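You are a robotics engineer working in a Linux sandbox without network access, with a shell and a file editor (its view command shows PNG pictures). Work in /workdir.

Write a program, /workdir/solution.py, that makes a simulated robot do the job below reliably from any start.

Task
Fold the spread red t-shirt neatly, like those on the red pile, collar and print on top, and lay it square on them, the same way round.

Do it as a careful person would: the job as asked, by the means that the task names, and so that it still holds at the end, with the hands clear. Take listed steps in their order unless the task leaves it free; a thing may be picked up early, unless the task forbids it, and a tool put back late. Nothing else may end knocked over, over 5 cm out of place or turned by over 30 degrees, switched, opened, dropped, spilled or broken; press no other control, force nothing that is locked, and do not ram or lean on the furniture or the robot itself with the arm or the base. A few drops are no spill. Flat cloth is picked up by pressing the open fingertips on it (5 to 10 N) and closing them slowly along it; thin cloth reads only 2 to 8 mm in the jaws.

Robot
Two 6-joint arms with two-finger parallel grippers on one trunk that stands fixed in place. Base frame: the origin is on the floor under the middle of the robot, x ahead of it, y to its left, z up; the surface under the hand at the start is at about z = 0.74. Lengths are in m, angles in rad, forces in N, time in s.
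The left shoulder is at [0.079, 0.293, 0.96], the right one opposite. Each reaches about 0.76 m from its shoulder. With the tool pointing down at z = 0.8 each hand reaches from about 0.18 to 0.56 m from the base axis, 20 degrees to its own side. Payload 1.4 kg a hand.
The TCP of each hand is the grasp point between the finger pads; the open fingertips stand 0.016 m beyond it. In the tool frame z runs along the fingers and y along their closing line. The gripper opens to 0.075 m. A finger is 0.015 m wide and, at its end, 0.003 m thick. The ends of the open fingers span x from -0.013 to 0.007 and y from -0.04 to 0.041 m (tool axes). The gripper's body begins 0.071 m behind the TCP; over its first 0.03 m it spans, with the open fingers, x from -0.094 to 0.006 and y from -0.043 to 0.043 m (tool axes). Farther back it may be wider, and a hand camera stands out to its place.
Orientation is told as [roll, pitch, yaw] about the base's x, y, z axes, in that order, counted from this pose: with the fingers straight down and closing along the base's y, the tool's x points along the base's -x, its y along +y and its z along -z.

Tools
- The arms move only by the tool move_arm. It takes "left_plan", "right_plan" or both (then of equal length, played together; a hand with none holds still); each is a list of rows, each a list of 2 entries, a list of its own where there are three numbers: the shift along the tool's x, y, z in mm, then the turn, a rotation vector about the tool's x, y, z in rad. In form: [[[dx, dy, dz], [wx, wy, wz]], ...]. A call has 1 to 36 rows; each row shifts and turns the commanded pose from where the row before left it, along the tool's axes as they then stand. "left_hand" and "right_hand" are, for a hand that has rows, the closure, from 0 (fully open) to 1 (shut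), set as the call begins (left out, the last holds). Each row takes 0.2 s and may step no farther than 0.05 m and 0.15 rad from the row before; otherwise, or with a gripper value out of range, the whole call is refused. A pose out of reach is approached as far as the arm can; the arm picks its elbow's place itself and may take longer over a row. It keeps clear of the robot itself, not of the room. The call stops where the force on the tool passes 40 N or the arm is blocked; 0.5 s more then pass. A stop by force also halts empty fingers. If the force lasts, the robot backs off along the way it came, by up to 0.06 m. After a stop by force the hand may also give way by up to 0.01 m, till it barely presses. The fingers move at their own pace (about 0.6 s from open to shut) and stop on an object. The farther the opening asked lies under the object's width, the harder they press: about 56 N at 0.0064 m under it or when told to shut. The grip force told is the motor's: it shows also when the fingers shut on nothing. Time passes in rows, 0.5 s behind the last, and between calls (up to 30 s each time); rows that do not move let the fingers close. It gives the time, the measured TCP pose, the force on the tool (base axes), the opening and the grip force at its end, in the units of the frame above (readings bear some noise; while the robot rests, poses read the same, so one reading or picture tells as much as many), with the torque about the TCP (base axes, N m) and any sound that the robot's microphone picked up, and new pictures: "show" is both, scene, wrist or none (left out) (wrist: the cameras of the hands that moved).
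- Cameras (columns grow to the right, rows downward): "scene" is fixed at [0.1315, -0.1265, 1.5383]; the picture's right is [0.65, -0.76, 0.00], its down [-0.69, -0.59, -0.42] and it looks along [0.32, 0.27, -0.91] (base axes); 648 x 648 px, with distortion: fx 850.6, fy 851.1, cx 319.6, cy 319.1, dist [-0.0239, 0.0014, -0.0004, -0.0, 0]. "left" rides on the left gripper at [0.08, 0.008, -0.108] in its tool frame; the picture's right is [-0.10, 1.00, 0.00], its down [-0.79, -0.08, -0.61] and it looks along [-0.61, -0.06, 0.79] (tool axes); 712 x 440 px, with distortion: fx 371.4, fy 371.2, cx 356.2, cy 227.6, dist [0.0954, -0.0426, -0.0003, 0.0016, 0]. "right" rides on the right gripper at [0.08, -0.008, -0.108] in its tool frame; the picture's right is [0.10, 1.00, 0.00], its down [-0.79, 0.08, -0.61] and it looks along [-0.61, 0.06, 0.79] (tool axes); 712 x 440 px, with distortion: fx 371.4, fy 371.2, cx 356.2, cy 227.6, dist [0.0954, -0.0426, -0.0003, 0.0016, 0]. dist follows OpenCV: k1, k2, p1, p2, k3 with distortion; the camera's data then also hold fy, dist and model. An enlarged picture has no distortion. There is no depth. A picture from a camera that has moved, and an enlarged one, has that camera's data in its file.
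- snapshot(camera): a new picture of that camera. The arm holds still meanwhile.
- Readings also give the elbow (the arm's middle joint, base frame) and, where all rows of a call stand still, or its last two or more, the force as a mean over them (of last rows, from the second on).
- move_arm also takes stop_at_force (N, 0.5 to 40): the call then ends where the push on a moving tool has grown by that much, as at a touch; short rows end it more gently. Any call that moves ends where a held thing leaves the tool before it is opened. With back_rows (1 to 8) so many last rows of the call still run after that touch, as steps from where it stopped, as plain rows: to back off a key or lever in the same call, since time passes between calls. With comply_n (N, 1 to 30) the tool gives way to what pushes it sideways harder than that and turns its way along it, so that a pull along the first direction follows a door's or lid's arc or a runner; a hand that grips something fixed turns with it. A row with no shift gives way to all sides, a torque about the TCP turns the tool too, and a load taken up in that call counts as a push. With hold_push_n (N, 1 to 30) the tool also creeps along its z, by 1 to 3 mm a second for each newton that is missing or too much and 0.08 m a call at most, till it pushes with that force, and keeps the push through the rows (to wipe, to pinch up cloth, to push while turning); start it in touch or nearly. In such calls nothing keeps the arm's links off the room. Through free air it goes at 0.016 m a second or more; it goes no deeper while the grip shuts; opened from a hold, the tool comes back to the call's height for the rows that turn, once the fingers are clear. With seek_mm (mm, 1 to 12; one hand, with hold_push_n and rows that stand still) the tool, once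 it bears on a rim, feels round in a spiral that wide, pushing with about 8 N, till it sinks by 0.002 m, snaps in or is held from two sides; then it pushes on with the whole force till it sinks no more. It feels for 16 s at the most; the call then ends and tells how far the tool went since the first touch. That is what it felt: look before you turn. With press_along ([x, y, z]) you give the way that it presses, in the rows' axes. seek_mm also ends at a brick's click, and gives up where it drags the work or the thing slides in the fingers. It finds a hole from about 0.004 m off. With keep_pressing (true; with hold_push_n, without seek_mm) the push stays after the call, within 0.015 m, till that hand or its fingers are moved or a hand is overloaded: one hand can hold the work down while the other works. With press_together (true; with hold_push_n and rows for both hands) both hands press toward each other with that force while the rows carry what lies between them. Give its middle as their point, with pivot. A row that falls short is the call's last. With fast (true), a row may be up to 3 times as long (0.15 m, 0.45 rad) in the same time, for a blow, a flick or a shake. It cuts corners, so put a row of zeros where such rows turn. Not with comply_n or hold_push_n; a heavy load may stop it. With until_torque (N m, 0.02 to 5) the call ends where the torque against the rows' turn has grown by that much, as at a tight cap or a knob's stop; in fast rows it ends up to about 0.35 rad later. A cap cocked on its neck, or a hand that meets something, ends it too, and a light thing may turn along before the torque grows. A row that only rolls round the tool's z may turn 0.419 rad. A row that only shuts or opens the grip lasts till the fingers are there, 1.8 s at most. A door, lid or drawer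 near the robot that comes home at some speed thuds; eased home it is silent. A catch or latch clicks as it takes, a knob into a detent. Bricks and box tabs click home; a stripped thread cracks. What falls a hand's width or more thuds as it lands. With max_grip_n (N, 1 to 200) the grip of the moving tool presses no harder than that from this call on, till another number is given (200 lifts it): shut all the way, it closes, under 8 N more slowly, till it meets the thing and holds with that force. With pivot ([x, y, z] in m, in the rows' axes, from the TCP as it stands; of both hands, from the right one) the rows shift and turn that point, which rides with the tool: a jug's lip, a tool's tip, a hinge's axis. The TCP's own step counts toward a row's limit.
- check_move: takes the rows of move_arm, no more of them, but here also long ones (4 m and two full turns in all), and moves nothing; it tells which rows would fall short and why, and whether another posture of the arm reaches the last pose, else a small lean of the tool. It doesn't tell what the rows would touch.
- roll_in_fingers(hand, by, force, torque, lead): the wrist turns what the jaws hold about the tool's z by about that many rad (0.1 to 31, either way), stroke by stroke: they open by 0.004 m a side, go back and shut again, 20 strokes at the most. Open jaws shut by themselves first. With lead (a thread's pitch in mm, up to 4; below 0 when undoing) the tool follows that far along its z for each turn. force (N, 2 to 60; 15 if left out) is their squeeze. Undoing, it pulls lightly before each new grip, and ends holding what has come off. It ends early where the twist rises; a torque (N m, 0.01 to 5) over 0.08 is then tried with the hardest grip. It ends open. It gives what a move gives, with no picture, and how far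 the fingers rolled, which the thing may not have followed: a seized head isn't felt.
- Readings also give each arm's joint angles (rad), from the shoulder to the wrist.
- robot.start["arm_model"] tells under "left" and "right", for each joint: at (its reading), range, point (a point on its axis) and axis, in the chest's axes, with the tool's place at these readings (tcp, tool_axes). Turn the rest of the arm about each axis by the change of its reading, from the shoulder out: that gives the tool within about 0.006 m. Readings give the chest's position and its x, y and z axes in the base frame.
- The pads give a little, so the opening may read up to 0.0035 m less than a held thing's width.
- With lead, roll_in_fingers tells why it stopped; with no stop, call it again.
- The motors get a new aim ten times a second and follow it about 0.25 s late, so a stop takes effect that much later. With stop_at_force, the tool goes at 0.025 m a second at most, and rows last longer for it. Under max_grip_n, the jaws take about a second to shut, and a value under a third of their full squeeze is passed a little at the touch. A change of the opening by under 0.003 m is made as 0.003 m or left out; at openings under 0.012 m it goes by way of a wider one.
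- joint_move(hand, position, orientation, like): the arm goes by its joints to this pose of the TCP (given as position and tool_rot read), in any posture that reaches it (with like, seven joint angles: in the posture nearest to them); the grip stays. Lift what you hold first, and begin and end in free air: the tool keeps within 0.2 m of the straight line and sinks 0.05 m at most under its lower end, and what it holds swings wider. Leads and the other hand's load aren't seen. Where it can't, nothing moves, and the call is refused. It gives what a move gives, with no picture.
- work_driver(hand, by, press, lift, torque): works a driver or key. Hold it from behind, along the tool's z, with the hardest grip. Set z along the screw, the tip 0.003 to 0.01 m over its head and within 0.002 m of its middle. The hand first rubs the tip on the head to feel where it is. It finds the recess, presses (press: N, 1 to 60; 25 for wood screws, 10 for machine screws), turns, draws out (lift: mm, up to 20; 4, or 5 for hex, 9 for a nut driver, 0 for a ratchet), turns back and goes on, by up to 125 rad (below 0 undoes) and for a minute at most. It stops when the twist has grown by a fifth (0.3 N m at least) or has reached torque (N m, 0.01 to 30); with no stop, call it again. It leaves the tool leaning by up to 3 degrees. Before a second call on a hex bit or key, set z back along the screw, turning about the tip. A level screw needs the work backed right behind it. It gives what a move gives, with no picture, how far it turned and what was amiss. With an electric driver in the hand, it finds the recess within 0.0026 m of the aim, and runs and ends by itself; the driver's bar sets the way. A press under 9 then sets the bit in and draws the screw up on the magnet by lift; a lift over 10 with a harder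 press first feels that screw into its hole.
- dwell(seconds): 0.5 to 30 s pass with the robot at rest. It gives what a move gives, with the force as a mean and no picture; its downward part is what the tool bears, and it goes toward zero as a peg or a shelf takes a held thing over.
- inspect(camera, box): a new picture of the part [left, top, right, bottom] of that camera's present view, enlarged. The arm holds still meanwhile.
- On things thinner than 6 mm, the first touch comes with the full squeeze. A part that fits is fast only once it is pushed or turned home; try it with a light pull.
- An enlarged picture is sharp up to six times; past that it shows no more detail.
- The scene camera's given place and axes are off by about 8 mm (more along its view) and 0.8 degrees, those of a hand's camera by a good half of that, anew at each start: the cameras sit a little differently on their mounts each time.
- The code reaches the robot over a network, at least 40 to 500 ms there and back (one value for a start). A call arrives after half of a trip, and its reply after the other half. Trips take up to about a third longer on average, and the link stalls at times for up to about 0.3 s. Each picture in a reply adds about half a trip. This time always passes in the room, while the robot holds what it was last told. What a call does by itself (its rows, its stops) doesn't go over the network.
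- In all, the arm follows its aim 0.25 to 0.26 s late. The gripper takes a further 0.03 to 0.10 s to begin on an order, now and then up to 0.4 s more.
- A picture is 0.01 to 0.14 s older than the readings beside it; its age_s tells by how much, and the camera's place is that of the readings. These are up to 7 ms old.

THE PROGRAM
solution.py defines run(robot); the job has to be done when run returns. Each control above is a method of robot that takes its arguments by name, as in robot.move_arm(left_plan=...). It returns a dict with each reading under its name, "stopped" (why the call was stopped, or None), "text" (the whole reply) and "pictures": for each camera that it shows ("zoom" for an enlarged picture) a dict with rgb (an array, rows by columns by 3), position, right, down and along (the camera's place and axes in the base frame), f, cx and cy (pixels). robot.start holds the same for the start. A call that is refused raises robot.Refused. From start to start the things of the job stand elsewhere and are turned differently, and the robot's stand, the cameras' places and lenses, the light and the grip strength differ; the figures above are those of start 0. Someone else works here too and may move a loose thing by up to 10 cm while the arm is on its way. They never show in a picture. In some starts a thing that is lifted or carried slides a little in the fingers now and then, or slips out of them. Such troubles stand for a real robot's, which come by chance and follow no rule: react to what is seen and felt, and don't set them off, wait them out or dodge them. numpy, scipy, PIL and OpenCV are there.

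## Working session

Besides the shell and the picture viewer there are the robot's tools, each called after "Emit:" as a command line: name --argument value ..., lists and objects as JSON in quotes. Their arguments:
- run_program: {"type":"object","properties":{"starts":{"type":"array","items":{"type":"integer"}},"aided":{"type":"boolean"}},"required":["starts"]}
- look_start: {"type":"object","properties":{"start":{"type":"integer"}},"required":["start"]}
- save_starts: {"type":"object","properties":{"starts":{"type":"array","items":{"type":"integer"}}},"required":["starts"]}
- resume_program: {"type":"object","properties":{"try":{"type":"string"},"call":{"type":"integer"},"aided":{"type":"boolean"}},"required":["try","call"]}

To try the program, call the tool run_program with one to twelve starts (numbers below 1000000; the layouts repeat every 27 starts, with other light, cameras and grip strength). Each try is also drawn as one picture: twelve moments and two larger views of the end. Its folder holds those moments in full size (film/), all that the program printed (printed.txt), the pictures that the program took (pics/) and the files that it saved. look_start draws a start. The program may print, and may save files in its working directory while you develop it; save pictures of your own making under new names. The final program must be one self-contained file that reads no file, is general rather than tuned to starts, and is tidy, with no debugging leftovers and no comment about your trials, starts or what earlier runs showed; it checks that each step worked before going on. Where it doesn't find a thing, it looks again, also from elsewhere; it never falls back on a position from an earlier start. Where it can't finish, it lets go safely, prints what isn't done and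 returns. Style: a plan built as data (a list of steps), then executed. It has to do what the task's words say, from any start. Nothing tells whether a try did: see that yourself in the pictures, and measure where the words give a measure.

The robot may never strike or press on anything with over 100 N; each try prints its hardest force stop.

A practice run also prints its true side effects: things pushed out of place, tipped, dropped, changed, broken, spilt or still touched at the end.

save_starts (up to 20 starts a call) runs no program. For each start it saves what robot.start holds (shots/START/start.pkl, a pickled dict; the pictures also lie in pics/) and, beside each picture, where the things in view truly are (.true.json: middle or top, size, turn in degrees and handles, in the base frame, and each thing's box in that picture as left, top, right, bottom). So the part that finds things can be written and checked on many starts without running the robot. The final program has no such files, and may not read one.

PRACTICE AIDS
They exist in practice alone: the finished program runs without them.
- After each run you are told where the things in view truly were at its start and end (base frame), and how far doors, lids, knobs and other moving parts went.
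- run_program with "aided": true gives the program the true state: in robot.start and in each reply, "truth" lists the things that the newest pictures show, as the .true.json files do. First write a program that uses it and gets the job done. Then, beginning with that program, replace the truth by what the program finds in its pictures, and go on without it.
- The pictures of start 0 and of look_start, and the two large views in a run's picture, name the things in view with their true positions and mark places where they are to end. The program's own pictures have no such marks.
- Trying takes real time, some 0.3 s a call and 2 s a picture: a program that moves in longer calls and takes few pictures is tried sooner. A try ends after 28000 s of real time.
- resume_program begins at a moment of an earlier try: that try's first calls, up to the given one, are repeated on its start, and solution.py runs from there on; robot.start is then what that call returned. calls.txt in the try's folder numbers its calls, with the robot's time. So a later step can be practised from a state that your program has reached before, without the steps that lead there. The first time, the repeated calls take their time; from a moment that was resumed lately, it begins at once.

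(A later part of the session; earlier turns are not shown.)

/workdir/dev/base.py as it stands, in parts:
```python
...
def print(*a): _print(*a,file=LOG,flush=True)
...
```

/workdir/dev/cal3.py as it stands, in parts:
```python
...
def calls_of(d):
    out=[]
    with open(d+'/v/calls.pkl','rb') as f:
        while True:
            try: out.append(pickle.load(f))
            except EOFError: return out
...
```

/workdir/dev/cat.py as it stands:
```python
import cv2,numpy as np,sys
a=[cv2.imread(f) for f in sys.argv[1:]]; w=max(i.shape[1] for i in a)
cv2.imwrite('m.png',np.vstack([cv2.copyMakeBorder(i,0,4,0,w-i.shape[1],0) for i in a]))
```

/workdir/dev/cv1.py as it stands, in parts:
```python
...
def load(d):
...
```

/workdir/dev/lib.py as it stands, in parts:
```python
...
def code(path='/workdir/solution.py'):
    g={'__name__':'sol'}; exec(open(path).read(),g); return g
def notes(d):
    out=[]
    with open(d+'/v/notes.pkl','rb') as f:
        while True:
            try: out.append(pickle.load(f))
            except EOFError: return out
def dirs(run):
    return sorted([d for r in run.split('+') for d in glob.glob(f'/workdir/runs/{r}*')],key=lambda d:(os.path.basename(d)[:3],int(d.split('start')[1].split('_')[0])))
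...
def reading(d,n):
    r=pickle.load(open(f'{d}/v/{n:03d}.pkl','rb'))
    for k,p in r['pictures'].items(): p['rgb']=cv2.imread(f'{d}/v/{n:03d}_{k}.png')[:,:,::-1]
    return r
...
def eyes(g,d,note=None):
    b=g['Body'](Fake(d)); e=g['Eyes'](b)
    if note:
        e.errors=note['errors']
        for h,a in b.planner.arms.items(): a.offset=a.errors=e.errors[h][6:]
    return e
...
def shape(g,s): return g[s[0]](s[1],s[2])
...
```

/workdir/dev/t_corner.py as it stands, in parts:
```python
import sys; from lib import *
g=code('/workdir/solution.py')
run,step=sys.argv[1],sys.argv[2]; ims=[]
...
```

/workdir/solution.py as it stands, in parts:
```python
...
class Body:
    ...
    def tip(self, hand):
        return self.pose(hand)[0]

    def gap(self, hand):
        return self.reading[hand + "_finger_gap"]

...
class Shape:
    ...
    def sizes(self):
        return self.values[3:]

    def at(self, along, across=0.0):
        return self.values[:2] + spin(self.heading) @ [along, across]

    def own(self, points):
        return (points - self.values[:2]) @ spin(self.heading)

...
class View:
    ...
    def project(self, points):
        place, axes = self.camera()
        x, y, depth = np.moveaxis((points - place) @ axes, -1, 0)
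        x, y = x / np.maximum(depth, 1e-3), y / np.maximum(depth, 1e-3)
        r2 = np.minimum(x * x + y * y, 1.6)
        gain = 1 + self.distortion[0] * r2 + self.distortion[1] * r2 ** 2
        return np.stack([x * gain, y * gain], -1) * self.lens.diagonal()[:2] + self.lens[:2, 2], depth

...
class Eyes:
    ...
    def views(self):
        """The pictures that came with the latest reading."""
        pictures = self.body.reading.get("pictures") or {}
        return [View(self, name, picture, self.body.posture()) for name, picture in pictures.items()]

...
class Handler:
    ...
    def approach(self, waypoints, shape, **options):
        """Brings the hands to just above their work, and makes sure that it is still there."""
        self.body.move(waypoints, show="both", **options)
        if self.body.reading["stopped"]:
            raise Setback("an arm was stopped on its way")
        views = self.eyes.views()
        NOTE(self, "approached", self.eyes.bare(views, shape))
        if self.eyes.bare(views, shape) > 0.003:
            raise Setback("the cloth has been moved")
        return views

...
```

View /workdir/dev/m.png

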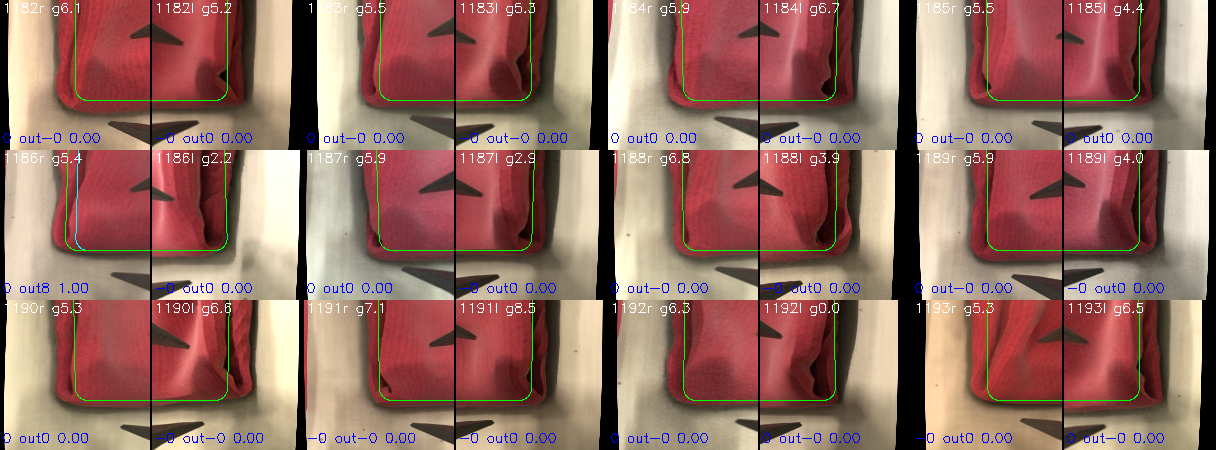

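```bash
cd /workdir/dev && cat span.py; for r in 036 037; do OMP_NUM_THREADS=1 python3 span.py $r 'fold the hem'; done; for r in 036 037; do OMP_NUM_THREADS=1 python3 span.py $r 'lay the'; done
```

```text
import re,sys,glob,numpy as np
from lib import dirs,no
step=sys.argv[2]
for d in dirs(sys.argv[1]):
    on=False; rows=[]
    for l in open(d+'/log.txt'):
        if l.startswith('==='): on=step in l; continue
        if not on: continue
        m=re.findall(r'([lr]) \[([^\]]*)\] a\[([^\]]*)\] F\[([^\]]*)\] g([\d.]+)',l)
        if l.startswith('#') and len(m)==2:
            P=[np.array(x[1].split(),float) for x in m]; rows.append((np.linalg.norm((P[0]-P[1])[:2]),float(m[0][4]),float(m[1][4]),[int(x[3].split(',')[1]) for x in m]))
        if '* pinched' in l: k=len(rows)-1
    print(no(d),'spans',[round(1000*r[0]) for r in rows[k-4:k+5]],'gaps',rows[k][1:3],rows[k+2][1:3],rows[k+3][1:3],'Fy',[r[3] for r in rows[k+1:k+4]])
1170 spans [150, 151, 147, 142, 137, 135, 159, 164, 166] gaps (0.0034, 0.0026) (0.0034, 0.0026) (0.0034, 0.0026) Fy [[0, 0], [0, 0], [1, 0]]
1171 spans [162, 163, 158, 152, 145, 143, 168, 170, 172] gaps (0.0043, 0.0035) (0.0043, 0.0034) (0.0042, 0.0034) Fy [[-2, -1], [2, -1], [1, 1]]
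1172 spans [164, 164, 159, 154, 150, 152, 172, 175, 176] gaps (0.0032, 0.0027) (0.0031, 0.0027) (0.0031, 0.0027) Fy [[0, 1], [3, 1], [5, 0]]
1173 spans [155, 155, 150, 143, 138, 136, 164, 167, 170] gaps (0.0037, 0.0037) (0.0034, 0.0034) (0.0034, 0.0034) Fy [[-3, -1], [0, 1], [1, 0]]
1174 spans [150, 150, 146, 142, 137, 136, 163, 163, 166] gaps (0.0036, 0.0029) (0.0036, 0.0026) (0.0036, 0.0026) Fy [[0, 0], [2, 1], [3, 1]]
1175 spans [166, 166, 156, 154, 151, 152, 171, 172, 172] gaps (0.0025, 0.0031) (0.0025, 0.0031) (0.0025, 0.0031) Fy [[-2, 0], [3, 1], [1, 0]]
1176 spans [153, 153, 150, 142, 135, 133, 158, 163, 164] gaps (0.0037, 0.003) (0.0037, 0.003) (0.0037, 0.003) Fy [[0, 1], [1, 0], [1, 0]]
1177 spans [162, 162, 152, 145, 141, 141, 170, 171, 172] gaps (0.0025, 0.0032) (0.0025, 0.0032) (0.0025, 0.0032) Fy [[1, 0], [1, 2], [0, 0]]
1178 spans [157, 157, 155, 154, 147, 146, 164, 164, 166] gaps (0.0034, 0.0028) (0.0034, 0.0025) (0.0034, 0.0025) Fy [[0, 2], [4, 0], [5, 0]]
1179 spans [150, 151, 146, 141, 133, 131, 154, 159, 160] gaps (0.0036, 0.0032) (0.0036, 0.0032) (0.0036, 0.0032) Fy [[-2, 0], [1, -1], [1, 1]]
1180 spans [168, 169, 162, 156, 151, 151, 165, 167, 169] gaps (0.0044, 0.0029) (0.0044, 0.0029) (0.0044, 0.0029) Fy [[1, 0], [2, 1], [2, 0]]
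1181 spans [164, 164, 161, 156, 150, 149, 171, 171, 172] gaps (0.0042, 0.0027) (0.0042, 0.0027) (0.0042, 0.0027) Fy [[0, -1], [2, 0], [2, 0]]
1182 spans [178, 178, 174, 166, 160, 158, 183, 189, 188] gaps (0.0025, 0.0038) (0.0025, 0.0036) (0.0025, 0.0036) Fy [[-1, 0], [0, 1], [0, 1]]
1183 spans [171, 172, 167, 158, 154, 149, 174, 174, 177] gaps (0.004, 0.0027) (0.004, 0.0027) (0.004, 0.0027) Fy [[-2, -1], [2, 0], [1, -1]]
1184 spans [177, 177, 169, 162, 155, 154, 180, 183, 185] gaps (0.0021, 0.0025) (0.0021, 0.0025) (0.0019, 0.0025) Fy [[1, 1], [1, 1], [0, 0]]
1185 spans [171, 171, 168, 161, 157, 153, 175, 180, 180] gaps (0.0037, 0.0029) (0.0037, 0.0029) (0.0037, 0.0029) Fy [[-1, -1], [0, 0], [0, 1]]
1186 spans [151, 151, 147, 140, 135, 130, 161, 163, 165] gaps (0.0029, 0.0032) (0.0027, 0.0032) (0.0027, 0.0032) Fy [[-2, 0], [1, 1], [2, 1]]
1187 spans [182, 182, 181, 178, 176, 170, 201, 201, 199] gaps (0.0015, 0.0025) (0.0015, 0.0025) (0.0015, 0.0025) Fy [[-3, 0], [0, 0], [2, 0]]
1188 spans [172, 171, 172, 172, 167, 163, 182, 186, 185] gaps (0.002, 0.0034) (0.002, 0.0034) (0.002, 0.0032) Fy [[0, 0], [1, -1], [2, -1]]
1189 spans [172, 172, 171, 166, 160, 160, 183, 185, 184] gaps (0.0034, 0.004) (0.0034, 0.004) (0.0031, 0.004) Fy [[0, 0], [3, 0], [4, 1]]
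1190 spans [165, 166, 165, 162, 156, 153, 169, 174, 174] gaps (0.0042, 0.0032) (0.0038, 0.0032) (0.0038, 0.0032) Fy [[0, 0], [2, 1], [2, 0]]
1191 spans [170, 170, 168, 164, 158, 155, 181, 184, 186] gaps (0.0034, 0.0037) (0.0034, 0.0037) (0.0031, 0.0037) Fy [[0, 0], [1, 0], [3, -1]]
1192 spans [178, 178, 171, 165, 158, 157, 183, 190, 190] gaps (0.0042, 0.0027) (0.0042, 0.0027) (0.0042, 0.0027) Fy [[0, 0], [-1, 0], [0, 1]]
1193 spans [164, 164, 158, 152, 145, 142, 176, 181, 181] gaps (0.0043, 0.0035) (0.004, 0.0035) (0.004, 0.0035) Fy [[-1, 1], [0, 0], [2, 0]]
1170 spans [166, 166, 162, 160, 154, 153, 165, 163, 165] gaps (0.0052, 0.0034) (0.0044, 0.0034) (0.0044, 0.0034) Fy [[0, 0], [-2, 0], [-3, -1]]
1171 spans [160, 160, 156, 154, 146, 147, 156, 156, 157] gaps (0.0053, 0.005) (0.005, 0.0049) (0.005, 0.0049) Fy [[1, -2], [-5, 0], [-2, -1]]
1172 spans [167, 168, 163, 163, 155, 157, 165, 164, 166] gaps (0.0046, 0.0048) (0.0043, 0.0046) (0.0043, 0.0046) Fy [[0, 0], [-1, -2], [-3, -1]]
1173 spans [155, 155, 150, 148, 144, 145, 156, 156, 157] gaps (0.0062, 0.0047) (0.0059, 0.0047) (0.0059, 0.0047) Fy [[0, 0], [-3, -1], [-3, -2]]
1174 spans [158, 159, 156, 155, 147, 149, 162, 159, 160] gaps (0.005, 0.0074) (0.0048, 0.0072) (0.0048, 0.0074) Fy [[0, 2], [-2, -2], [-3, -2]]
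1175 spans [164, 163, 160, 159, 152, 150, 158, 158, 161] gaps (0.0052, 0.0068) (0.0052, 0.0065) (0.0052, 0.0065) Fy [[0, 2], [-4, 0], [-4, 0]]
1176 spans [152, 151, 147, 148, 138, 141, 150, 148, 151] gaps (0.0074, 0.0048) (0.007, 0.0048) (0.007, 0.0048) Fy [[0, 0], [-2, 0], [-2, 0]]
1177 spans [159, 158, 153, 152, 145, 148, 155, 156, 159] gaps (0.0065, 0.0063) (0.0063, 0.0063) (0.0065, 0.0063) Fy [[-1, 2], [-4, 0], [-3, 0]]
1178 spans [156, 156, 151, 150, 143, 146, 155, 156, 157] gaps (0.0053, 0.0053) (0.0053, 0.005) (0.0053, 0.005) Fy [[0, 5], [-4, -1], [-2, -1]]
1179 spans [160, 160, 155, 155, 148, 153, 162, 161, 164] gaps (0.0061, 0.0043) (0.0058, 0.0043) (0.0058, 0.0043) Fy [[0, -2], [-3, 0], [-2, -1]]
1180 spans [161, 160, 157, 156, 150, 152, 159, 159, 161] gaps (0.0044, 0.0062) (0.0042, 0.006) (0.0042, 0.0062) Fy [[-1, -3], [-4, 0], [-3, -1]]
1181 spans [166, 166, 161, 162, 154, 156, 164, 166, 166] gaps (0.005, 0.0042) (0.0046, 0.004) (0.0046, 0.004) Fy [[0, -1], [-2, 0], [-4, -1]]
1182 spans [156, 157, 154, 153, 144, 147, 154, 155, 157] gaps (0.0052, 0.0061) (0.005, 0.005) (0.005, 0.0052) Fy [[0, 0], [-4, -1], [-3, -2]]
1183 spans [153, 153, 149, 148, 144, 145, 151, 152, 152] gaps (0.0053, 0.0055) (0.0049, 0.0053) (0.0051, 0.0053) Fy [[0, 2], [-4, -1], [-4, -1]]
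1184 spans [162, 162, 159, 159, 152, 149, 159, 157, 161] gaps (0.0067, 0.0059) (0.0063, 0.0057) (0.0065, 0.0057) Fy [[0, 4], [-4, -2], [-2, -2]]
1185 spans [154, 154, 147, 148, 144, 146, 154, 155, 158] gaps (0.0044, 0.0055) (0.0037, 0.0055) (0.0037, 0.0055) Fy [[0, 4], [-4, 0], [-3, 0]]
1186 spans [156, 156, 146, 147, 142, 143, 158, 156, 157] gaps (0.002, 0.0052) (0.0018, 0.005) (0.0018, 0.005) Fy [[0, -2], [-2, 0], [-4, -1]]
1187 spans [155, 155, 147, 146, 141, 141, 151, 151, 154] gaps (0.0025, 0.0055) (0.0025, 0.0053) (0.0025, 0.0053) Fy [[1, 1], [-2, -1], [-3, -2]]
1188 spans [163, 162, 157, 157, 150, 153, 164, 163, 164] gaps (0.0039, 0.0068) (0.0037, 0.0066) (0.0037, 0.0066) Fy [[0, 0], [-4, 0], [-4, -1]]
1189 spans [159, 159, 156, 156, 149, 148, 159, 156, 161] gaps (0.004, 0.0059) (0.0037, 0.0059) (0.0037, 0.0059) Fy [[1, 2], [-4, -1], [-3, -2]]
1190 spans [150, 150, 145, 146, 143, 142, 152, 152, 153] gaps (0.0066, 0.0053) (0.0063, 0.0049) (0.0063, 0.0049) Fy [[0, 3], [-4, 0], [-3, -1]]
1191 spans [154, 154, 150, 150, 141, 142, 151, 150, 151] gaps (0.0085, 0.0071) (0.0078, 0.0071) (0.0078, 0.0071) Fy [[-1, 2], [-3, 0], [-3, 0]]
1192 spans [158, 156, 152, 151, 146, 144, 160, 159, 156] gaps (0.0042, 0.0051) (0.0036, 0.0048) (0.0036, 0.0048) Fy [[0, 4], [-2, -2], [-2, 0]]
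1193 spans [151, 151, 147, 146, 139, 141, 150, 147, 149] gaps (0.0065, 0.0053) (0.0063, 0.005) (0.0063, 0.005) Fy [[0, 0], [-4, -1], [-4, -2]]
```

```bash
cd /workdir/dev && OMP_NUM_THREADS=1 python3 t_corner.py 037 'fold the hem'; cp m.png m1.png; OMP_NUM_THREADS=1 python3 t_corner.py 036 'fold the hem'; cp m.png m2.png; python3 cat.py m1.png m2.png
```

```text
1182 | [0.107 0.095 0.101 0.097] | r along   1.6 out   1.3 sh 1.00 gap 3.8 | l along  -0.0 out   0.0 sh 0.00 gap 2.5
1183 | [0.102 0.1   0.095 0.089] | r along  -0.0 out  -0.0 sh 0.00 gap 2.7 | l along  -0.0 out  -0.0 sh 0.00 gap 4.0
1184 | [0.104 0.096 0.099 0.096] | r along   0.7 out   2.6 sh 1.00 gap 2.5 | l along   0.0 out   0.0 sh 0.00 gap 2.1
1185 | [0.103 0.093 0.099 0.101] | r along   0.0 out   0.0 sh 0.00 gap 2.9 | l along   0.0 out   0.0 sh 0.00 gap 3.7
1186 | [0.101 0.1   0.085 0.088] | r along  -1.3 out  -3.7 sh 1.00 gap 3.2 | l along   0.0 out   0.0 sh 0.00 gap 2.9
1187 | [0.111 0.095 0.102 0.079] | r along  -0.0 out  -0.0 sh 0.00 gap 3.2 | l along   0.0 out  -0.0 sh 0.00 gap 1.3
1188 | [0.109 0.1   0.094 0.089] | r along  -0.0 out  -0.0 sh 0.00 gap 3.4 | l along   0.0 out  -0.0 sh 0.00 gap 2.0
1189 | [0.104 0.095 0.098 0.112] | r along   2.4 out  -2.1 sh 1.00 gap 4.0 | l along   0.0 out  -0.0 sh 0.00 gap 3.4
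1190 | [0.103 0.095 0.095 0.101] | r along   0.0 out  -0.0 sh 0.00 gap 3.2 | l along   0.0 out  -0.0 sh 0.00 gap 4.2
1191 | [0.105 0.096 0.097 0.085] | r along  -0.0 out   0.0 sh 0.00 gap 3.7 | l along  -0.0 out   0.0 sh 0.00 gap 3.4
1192 | [0.101 0.098 0.111 0.087] | r along  -0.0 out  -0.0 sh 0.00 gap 2.7 | l along   0.0 out   0.0 sh 0.00 gap 4.2
1193 | [0.107 0.093 0.094 0.093] | r along  -1.5 out  -6.1 sh 1.00 gap 3.5 | l along   0.0 out   0.0 sh 0.00 gap 4.3
1170 | [0.105 0.096 0.094 0.104] | r along  -0.0 out  -0.0 sh 0.00 gap 2.6 | l along   0.0 out   0.0 sh 0.00 gap 3.4
1171 | [0.102 0.098 0.099 0.098] | r along   0.0 out   0.0 sh 0.00 gap 3.5 | l along  -0.0 out   0.0 sh 0.00 gap 4.3
1172 | [0.102 0.097 0.103 0.097] | r along  -0.0 out  -0.0 sh 0.00 gap 2.7 | l along  -0.0 out  -0.0 sh 0.00 gap 3.2
1173 | [0.107 0.094 0.097 0.098] | r along  -0.2 out  -9.2 sh 1.00 gap 3.7 | l along   0.0 out   0.0 sh 0.00 gap 3.7
1174 | [0.106 0.093 0.092 0.111] | r along  -1.4 out  -1.1 sh 0.65 gap 2.9 | l along   0.0 out   0.0 sh 0.00 gap 3.6
1175 | [0.104 0.098 0.098 0.096] | r along   1.6 out   3.4 sh 1.00 gap 3.1 | l along   0.0 out   0.0 sh 0.00 gap 2.5
1176 | [0.103 0.098 0.093 0.094] | r along  -0.0 out  -0.0 sh 0.00 gap 3.0 | l along  -0.0 out   0.0 sh 0.00 gap 3.7
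1177 | [0.109 0.094 0.094 0.088] | r along   0.0 out  -0.0 sh 0.00 gap 3.2 | l along  -0.0 out   0.0 sh 0.00 gap 2.5
1178 | [0.1   0.098 0.097 0.093] | r along  -0.3 out   3.4 sh 1.00 gap 2.8 | l along   0.0 out   0.0 sh 0.00 gap 3.4
1179 | [0.106 0.093 0.087 0.094] | r along   1.9 out  -1.2 sh 1.00 gap 3.2 | l along   0.0 out   0.0 sh 0.00 gap 3.6
1180 | [0.105 0.098 0.094 0.096] | r along   0.0 out  -0.0 sh 0.00 gap 2.9 | l along   0.0 out   0.0 sh 0.00 gap 4.4
1181 | [0.107 0.094 0.097 0.104] | r along  -1.4 out   1.6 sh 1.00 gap 2.7 | l along   0.0 out   0.0 sh 0.00 gap 4.2
```

View /workdir/dev/m.png

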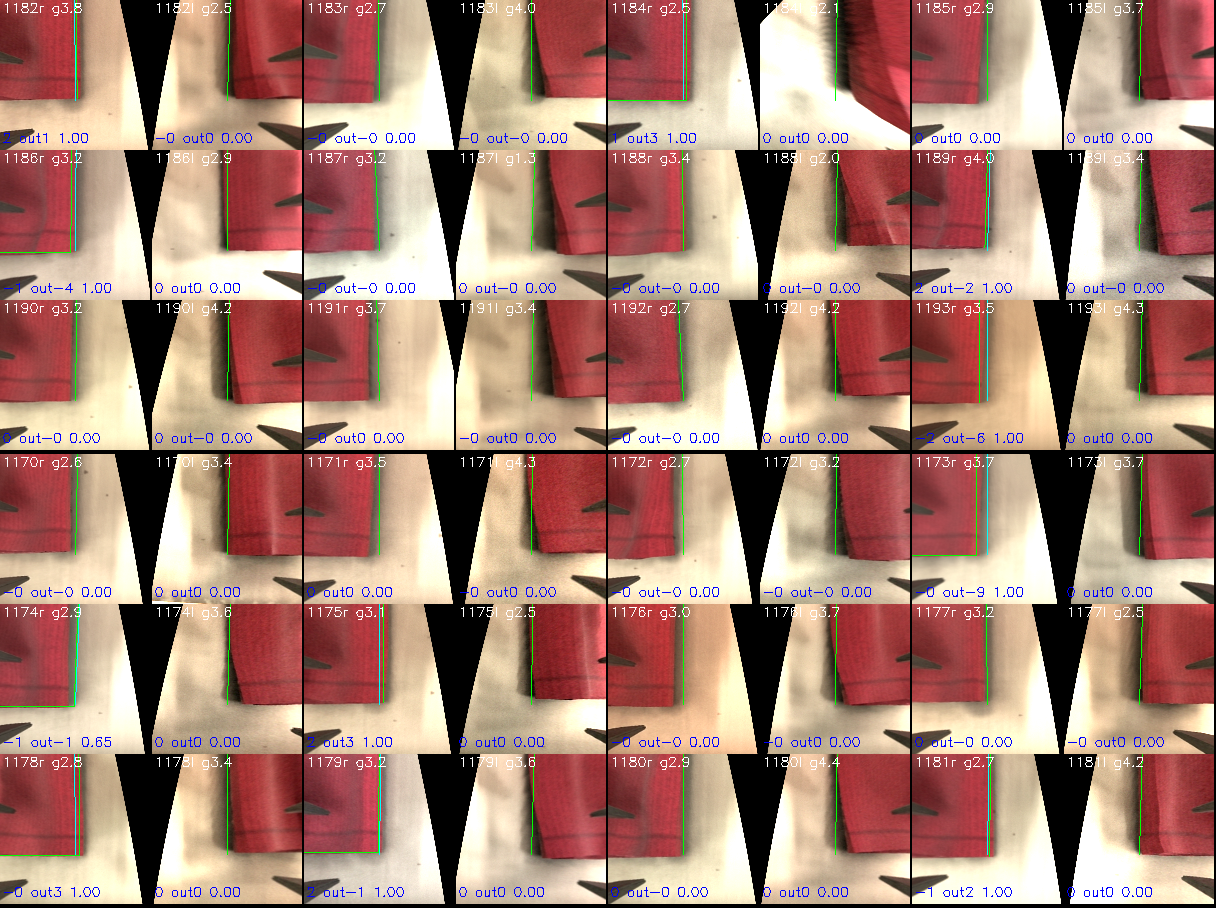

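```bash
cd /workdir/dev && cat > t_edge.py <<'EOF'
import sys; from lib import *
g=code('/workdir/solution.py')
run,step=sys.argv[1],sys.argv[2]; R=[]
def edge(v,sh,along,across,z):
    out=np.sign(across); steps=np.arange(-0.04,0.03,0.001)
    P=np.array([[[*sh.at(along+a,across+out*s),z] for s in steps] for a in np.arange(0.008,0.036,0.004)])
    px=np.float32(v.project(P)[0]); red=cv2.remap(v.kind,px[...,0],px[...,1],cv2.INTER_NEAREST)>0
    e=[steps[r].max() if r.any() else -0.04 for r in red]
    return np.median(e),np.ptp(e)
for d in dirs(run):
    N=notes(d); cur=''; first=True
    calls=[]
    with open(d+'/v/calls.pkl','rb') as f:
        while True:
            try: calls.append(pickle.load(f))
            except EOFError: break
    for i,nt in enumerate(N):
        if nt['what'].startswith('==='): cur=nt['what']
        if step in cur and 'slide' not in cur and nt['what']=='approached' and first:
            first=False
            e=eyes(g,d,nt); vs=views(e,d,nt['n']); sh=shape(g,nt['shapes'][0])
            pin=[x for x in N[i:] if x['what']=='pinched'][0]
            gaps=reading(d,pin['n']); row=[]; W=0
            for v in sorted(vs,key=lambda v:v.name):
                if v.name=='scene': continue
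                s=g['SIGN'][v.name]
                if type(sh).__name__=='Packet':
                    cr=-sh.sizes[0]/2; corner=(cr,-s*sh.edge(cr))
                else: corner=(0,s*sh.edge(s,0))
                m,sp=edge(v,sh,*corner,g['TABLE_Z']+0.004)
                ins=[]
                for k in (pin['n']-5,pin['n']-2,pin['n']-1):
                    e.body.reading=calls[k][1]; ins.append(abs(corner[1])+m-abs(sh.own(e.body.tip(v.name)[:2])[1]))
                W+=abs(corner[1])+m
                gap=gaps[v.name+"_finger_gap"]*1000
                row.append(f'{v.name[0]} out {m*1000:5.1f} ptp {sp*1000:2.0f} inset {np.round(np.array(ins)*1000).astype(int)} gap {gap:.1f}'); R.append((s,m*1000,ins[1]*1000,gap))
            print(no(d),*row,f'W {W*1000:.0f}',sep=' | ')
R=np.array(R)
for s in(1,-1): r=R[R[:,0]==s]; print(s,'mean',r.mean(0).round(1),'sd',r.std(0).round(1),'corr',np.corrcoef(r[:,2],r[:,3])[0,1].round(2))
EOF
OMP_NUM_THREADS=1 python3 t_edge.py 036+037 'fold the hem'; OMP_NUM_THREADS=1 python3 t_edge.py 036+037 'lay the'
```

```text
1170 | l out   0.0 ptp  1 inset [23 25 28] gap 3.4 | r out  -5.0 ptp  0 inset [20 26 29] gap 2.6 | W 193
1171 | l out  -5.0 ptp  5 inset [13 21 24] gap 4.3 | r out  -9.0 ptp  1 inset [10 14 17] gap 3.5 | W 187
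1172 | l out  -9.0 ptp  5 inset [11 11 11] gap 3.2 | r out  -9.0 ptp  1 inset [12 22 26] gap 2.7 | W 187
1173 | l out  -5.0 ptp  2 inset [13 21 24] gap 3.7 | r out  -7.0 ptp  1 inset [23 28 30] gap 3.7 | W 192
1174 | l out  -8.0 ptp  5 inset [13 12 14] gap 3.6 | r out  -7.0 ptp  1 inset [20 30 34] gap 2.9 | W 184
1175 | l out  -2.0 ptp  3 inset [16 16 16] gap 2.5 | r out   4.0 ptp  3 inset [23 34 36] gap 3.1 | W 204
1176 | l out  -5.0 ptp  6 inset [17 22 26] gap 3.7 | r out  -8.0 ptp  1 inset [13 19 22] gap 3.0 | W 183
1177 | l out  -3.0 ptp  1 inset [16 26 28] gap 2.5 | r out  -3.0 ptp  0 inset [19 26 29] gap 3.2 | W 197
1178 | l out  -5.0 ptp  1 inset [18 18 23] gap 3.4 | r out   5.0 ptp  0 inset [22 25 27] gap 2.8 | W 197
1179 | l out  -7.0 ptp  5 inset [14 19 22] gap 3.6 | r out   1.0 ptp  0 inset [23 27 31] gap 3.2 | W 187
1180 | l out  -9.0 ptp  4 inset [ 6 14 16] gap 4.4 | r out  -2.0 ptp  1 inset [13 18 21] gap 2.9 | W 188
1181 | l out   0.0 ptp  1 inset [22 27 31] gap 4.2 | r out   4.0 ptp  0 inset [21 24 27] gap 2.7 | W 207
1182 | l out  -5.0 ptp  1 inset [12 20 24] gap 2.5 | r out   3.0 ptp  0 inset [16 19 22] gap 3.8 | W 206
1183 | l out -10.0 ptp  4 inset [ 1 11 12] gap 4.0 | r out  -5.0 ptp  2 inset [10 14 16] gap 2.7 | W 182
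1184 | l out -14.0 ptp  3 inset [ 1 14 20] gap 2.1 | r out   4.0 ptp  2 inset [15 17 18] gap 2.5 | W 193
1185 | l out  -1.0 ptp  4 inset [14 20 23] gap 3.7 | r out  -8.0 ptp  1 inset [ 7 11 13] gap 2.9 | W 192
1186 | l out   1.0 ptp  2 inset [18 25 28] gap 2.9 | r out  -1.0 ptp  1 inset [17 22 24] gap 3.2 | W 186
1187 | l out -20.0 ptp  1 inset [-6 -5 -4] gap 1.3 | r out  -5.0 ptp  1 inset [ 9 13 14] gap 3.2 | W 188
1188 | l out -10.0 ptp  1 inset [5 5 8] gap 2.0 | r out   1.0 ptp  1 inset [17 18 19] gap 3.4 | W 194
1189 | l out -15.0 ptp  3 inset [-2 -1  2] gap 3.4 | r out   0.0 ptp  3 inset [17 22 24] gap 4.0 | W 187
1190 | l out  -4.0 ptp  3 inset [13 13 18] gap 4.2 | r out  -4.0 ptp  1 inset [11 14 17] gap 3.2 | W 189
1191 | l out -19.0 ptp  3 inset [-2 -3  1] gap 3.4 | r out -10.0 ptp  0 inset [ 5 11 14] gap 3.7 | W 173
1192 | l out  -5.0 ptp  5 inset [12 22 25] gap 4.2 | r out  -5.0 ptp  3 inset [12 15 19] gap 2.7 | W 202
1193 | l out  -8.0 ptp  1 inset [ 9 19 22] gap 4.3 | r out  -5.0 ptp  1 inset [14 18 21] gap 3.5 | W 188
1 mean [ 1.  -7.  15.5  3.4] sd [0.  5.5 8.8 0.8] corr 0.37
-1 mean [-1.  -3.  20.3  3.1] sd [0.  4.6 6.1 0.4] corr -0.07
1170 | l out   4.0 ptp  3 inset [22 22 24] gap 5.2 | r out  -8.0 ptp 30 inset [10 15 19] gap 3.4 | W 198
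1171 | l out   3.0 ptp  8 inset [20 20 22] gap 5.3 | r out   0.0 ptp  2 inset [18 24 30] gap 5.0 | W 198
1172 | l out   2.0 ptp  2 inset [19 20 22] gap 4.6 | r out  -3.0 ptp  2 inset [16 19 24] gap 4.8 | W 202
1173 | l out   2.0 ptp 10 inset [19 20 21] gap 6.2 | r out  -7.0 ptp  3 inset [13 20 23] gap 4.7 | W 188
1174 | l out   2.0 ptp  3 inset [21 21 22] gap 5.0 | r out  -5.0 ptp  3 inset [16 20 26] gap 7.4 | W 195
1175 | l out   3.0 ptp  0 inset [21 21 22] gap 5.2 | r out   5.0 ptp  2 inset [24 29 36] gap 6.8 | W 209
1176 | l out   4.0 ptp  3 inset [22 23 26] gap 7.4 | r out  -4.0 ptp  9 inset [14 17 24] gap 4.8 | W 188
1177 | l out   1.0 ptp  9 inset [17 19 21] gap 6.5 | r out -11.0 ptp  3 inset [ 6 12 16] gap 6.3 | W 182
1178 | l out  -1.0 ptp  1 inset [16 17 18] gap 5.3 | r out   3.0 ptp  3 inset [24 29 34] gap 5.3 | W 196
1179 | l out  -2.0 ptp  7 inset [15 15 17] gap 6.1 | r out  -5.0 ptp 11 inset [16 21 26] gap 4.3 | W 191
1180 | l out   2.0 ptp  4 inset [20 20 21] gap 4.4 | r out  -3.0 ptp  4 inset [17 21 26] gap 6.2 | W 197
1181 | l out   2.0 ptp  4 inset [20 20 20] gap 5.0 | r out   0.0 ptp  5 inset [21 25 32] gap 4.2 | W 206
1182 | l out   1.0 ptp  2 inset [19 19 21] gap 5.2 | r out   2.0 ptp  3 inset [25 28 35] gap 6.1 | W 200
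1183 | l out  -6.0 ptp  4 inset [11 12 13] gap 5.3 | r out   1.0 ptp  1 inset [23 28 32] gap 5.5 | W 188
1184 | l out   2.0 ptp  2 inset [18 20 21] gap 6.7 | r out  -3.0 ptp  3 inset [20 22 29] gap 5.9 | W 200
1185 | l out  -4.0 ptp  2 inset [12 13 14] gap 4.4 | r out   0.0 ptp  2 inset [22 26 31] gap 5.5 | W 188
1186 | l out -16.0 ptp  2 inset [1 1 1] gap 2.2 | r out   5.0 ptp  2 inset [23 27 32] gap 5.4 | W 188
1187 | l out  -1.0 ptp  2 inset [16 16 18] gap 2.9 | r out  -5.0 ptp  1 inset [18 22 26] gap 5.9 | W 192
1188 | l out   1.0 ptp  4 inset [17 18 21] gap 3.9 | r out  -6.0 ptp  1 inset [13 18 21] gap 6.8 | W 192
1189 | l out   1.0 ptp  2 inset [20 20 22] gap 4.0 | r out   0.0 ptp  1 inset [19 21 26] gap 5.9 | W 198
1190 | l out   7.0 ptp  4 inset [24 24 24] gap 6.6 | r out   0.0 ptp  2 inset [20 24 28] gap 5.3 | W 194
1191 | l out  -1.0 ptp  2 inset [18 18 19] gap 8.5 | r out  -5.0 ptp  2 inset [12 16 23] gap 7.1 | W 184
1192 | l out -13.0 ptp  2 inset [3 4 4] gap 0.0 | r out  -2.0 ptp  2 inset [20 22 28] gap 6.3 | W 193
1193 | l out   6.0 ptp  2 inset [24 24 27] gap 6.5 | r out   0.0 ptp  3 inset [22 27 31] gap 5.3 | W 197
1 mean [ 1.  -0.  17.7  5.1] sd [0.  5.2 5.4 1.7] corr 0.69
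-1 mean [-1.  -2.1 22.3  5.6] sd [0.  3.9 4.6 0.9] corr 0.01
```

```bash
cd /workdir/dev && cat dstat.py | head -40; OMP_NUM_THREADS=1 python3 dstat.py 036 | grep laid; OMP_NUM_THREADS=1 python3 dstat.py 037 | grep laid; grep "truth end" ../runs/036_start1171/log.txt | cut -c1-1500
```

```text
import sys,re
from lib import *
def I(x): return np.round(np.array(x)*1000).astype(int).tolist()
print('neck (x,y,z) relative to the middle of the hands | hands: dx(l-r), dy, dz | gaps')
for d in dirs(sys.argv[1]):
    g=code(d+'/solution.py'); cur=''; got={}
    for nt in notes(d):
        if nt['what'].startswith('==='): cur=nt['what']
        elif 'lay the' in cur: got[nt['what']]=nt
    if 'draped' not in got: continue
    calls=[]
    with open(d+'/v/calls.pkl','rb') as f:
        while True:
            try: calls.append(pickle.load(f))
            except EOFError: break
    e=eyes(g,d,got['draped']); out=[]
    for w in ('hover','pinched','hanging','beyond','draped'):
        if w not in got: continue
        nt=got[w]; e.body.reading=calls[nt['n']-1][1]; l,r=e.body.tip('left'),e.body.tip('right')
        t=nt['truth'].get('small red t-shirt')
        if t: out.append(f"{w[:4]} {I(np.array(t['neck'])-(l+r)/2)} h{I(l-r)}")
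    nt=got['laid']; t=nt['truth']['small red t-shirt']; p=[v for k,v in nt['truth'].items() if 'folded' in k][0]
    c=np.array(t['corners'])[:,:2]-p['centre'][:2]
    print(no(d),' '.join(out),'gap',I([e.body.gap(h)*10 for h in ('left','right')]),'\n      laid neck',I(np.array(t['neck'][:2])-p['centre'][:2]),'mid',I(np.array(t['centre'][:2])-p['centre'][:2]),'corners',I(c),'top',t['top_z'],'est',I(np.array(nt['shapes'][1][1][:2])-p['centre'][:2]))
      laid neck [97, -16] mid [-20, 5] corners [[-117, -90], [86, -89], [102, 119], [-110, 107]] top 0.828 est [-10, -1]
      laid neck [100, 9] mid [-15, 1] corners [[-119, -94], [98, -83], [100, 106], [-119, 87]] top 0.82 est [-9, 3]
      laid neck [113, -8] mid [-4, 0] corners [[105, -98], [118, 104], [-101, 102], [-116, -91]] top 0.816 est [-8, 0]
      laid neck [112, -2] mid [-9, 2] corners [[102, -95], [107, 102], [-110, 96], [-114, -91]] top 0.82 est [-10, 2]
      laid neck [117, 5] mid [1, 8] corners [[-108, -86], [103, -96], [116, 112], [-111, 96]] top 0.815 est [-8, 3]
      laid neck [110, 5] mid [-13, 2] corners [[-117, -95], [104, -88], [100, 106], [-122, 92]] top 0.819 est [-10, 1]
      laid neck [95, -10] mid [-20, 3] corners [[-124, -89], [88, -88], [110, 109], [-121, 89]] top 0.82 est [-9, 0]
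      laid neck [100, 28] mid [-26, 8] corners [[-124, -92], [60, -114], [78, 116], [-120, 99]] top 0.82 est [-13, 1]
      laid neck [108, -13] mid [-11, -1] corners [[-120, -93], [96, -103], [102, 110], [-118, 93]] top 0.814 est [-11, -1]
      laid neck [100, -16] mid [-15, 5] corners [[-117, -88], [87, -102], [108, 105], [-117, 95]] top 0.821 est [-10, -2]
      laid neck [108, -2] mid [-11, 3] corners [[-123, -90], [100, -94], [119, 88], [-112, 95]] top 0.817 est [-10, 3]
      laid neck [106, 4] mid [-7, 2] corners [[-116, -91], [89, -106], [117, 109], [-116, 96]] top 0.817 est [-9, 6]
      laid neck [110, -8] mid [-10, 3] corners [[-117, -94], [101, -96], [100, 123], [-109, 104]] top 0.816 est [-12, -2]
      laid neck [115, -9] mid [-3, -1] corners [[-110, -94], [106, -101], [108, 111], [-109, 90]] top 0.817 est [-9, -6]
      laid neck [106, 21] mid [-11, 4] corners [[-121, -91], [90, -108], [116, 99], [-112, 102]] top 0.813 est [-11, 3]
      laid neck [109, 6] mid [-9, -5] corners [[-116, -103], [107, -87], [118, 95], [-110, 86]] top 0.818 est [-8, 0]
      laid neck [114, -21] mid [-3, -6] corners [[-115, -93], [109, -95], [116, 91], [-112, 76]] top 0.82 est [-8, -1]
      laid neck [127, -30] mid [5, 2] corners [[133, -91], [134, 99], [-99, 89], [-117, -87]] top 0.822 est [-11, -5]
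      laid neck [114, 3] mid [-9, 1] corners [[-115, -93], [93, -107], [104, 106], [-117, 88]] top 0.815 est [-11, 10]
      laid neck [114, -30] mid [-1, -4] corners [[99, -109], [114, 109], [-97, 101], [-117, -93]] top 0.821 est [-9, -2]
      laid neck [117, 0] mid [-1, 2] corners [[-111, -90], [105, -97], [116, 112], [-102, 100]] top 0.815 est [-9, 4]
      laid neck [112, 0] mid [-8, 8] corners [[-118, -86], [99, -90], [109, 114], [-112, 100]] top 0.813 est [-9, 6]
      laid neck [114, 12] mid [-7, 2] corners [[-109, -98], [109, -90], [99, 113], [-117, 90]] top 0.815 est [-11, 2]
      laid neck [106, 5] mid [-11, 7] corners [[-106, -93], [112, -74], [85, 120], [-112, 99]] top 0.819 est [-8, 5]
    truth end {'name': 'small red t-shirt', 'centre': [0.344, -0.462, 0.795], 'corners': [[0.238, -0.555, 0.804], [0.454, -0.549, 0.805], [0.462, -0.36, 0.79], [0.243, -0.371, 0.802]], 'top_z': 0.819, 'own_corners': [[0.471, -0.401, 0.786], [0.46, -0.528, 0.79], [0.385, -0.422, 0.795], [0.362, -0.513, 0.803]], 'lies_open': 0.26, 'neck': [0.459, -0.457, 0.787]}
```

```bash
cd /workdir/dev && OMP_NUM_THREADS=1 python3 stage.py 036 'lay the shirt' laid last 4 0.001 -0.17,0.17,-0.165,0.165
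```

```text
(no output)
```

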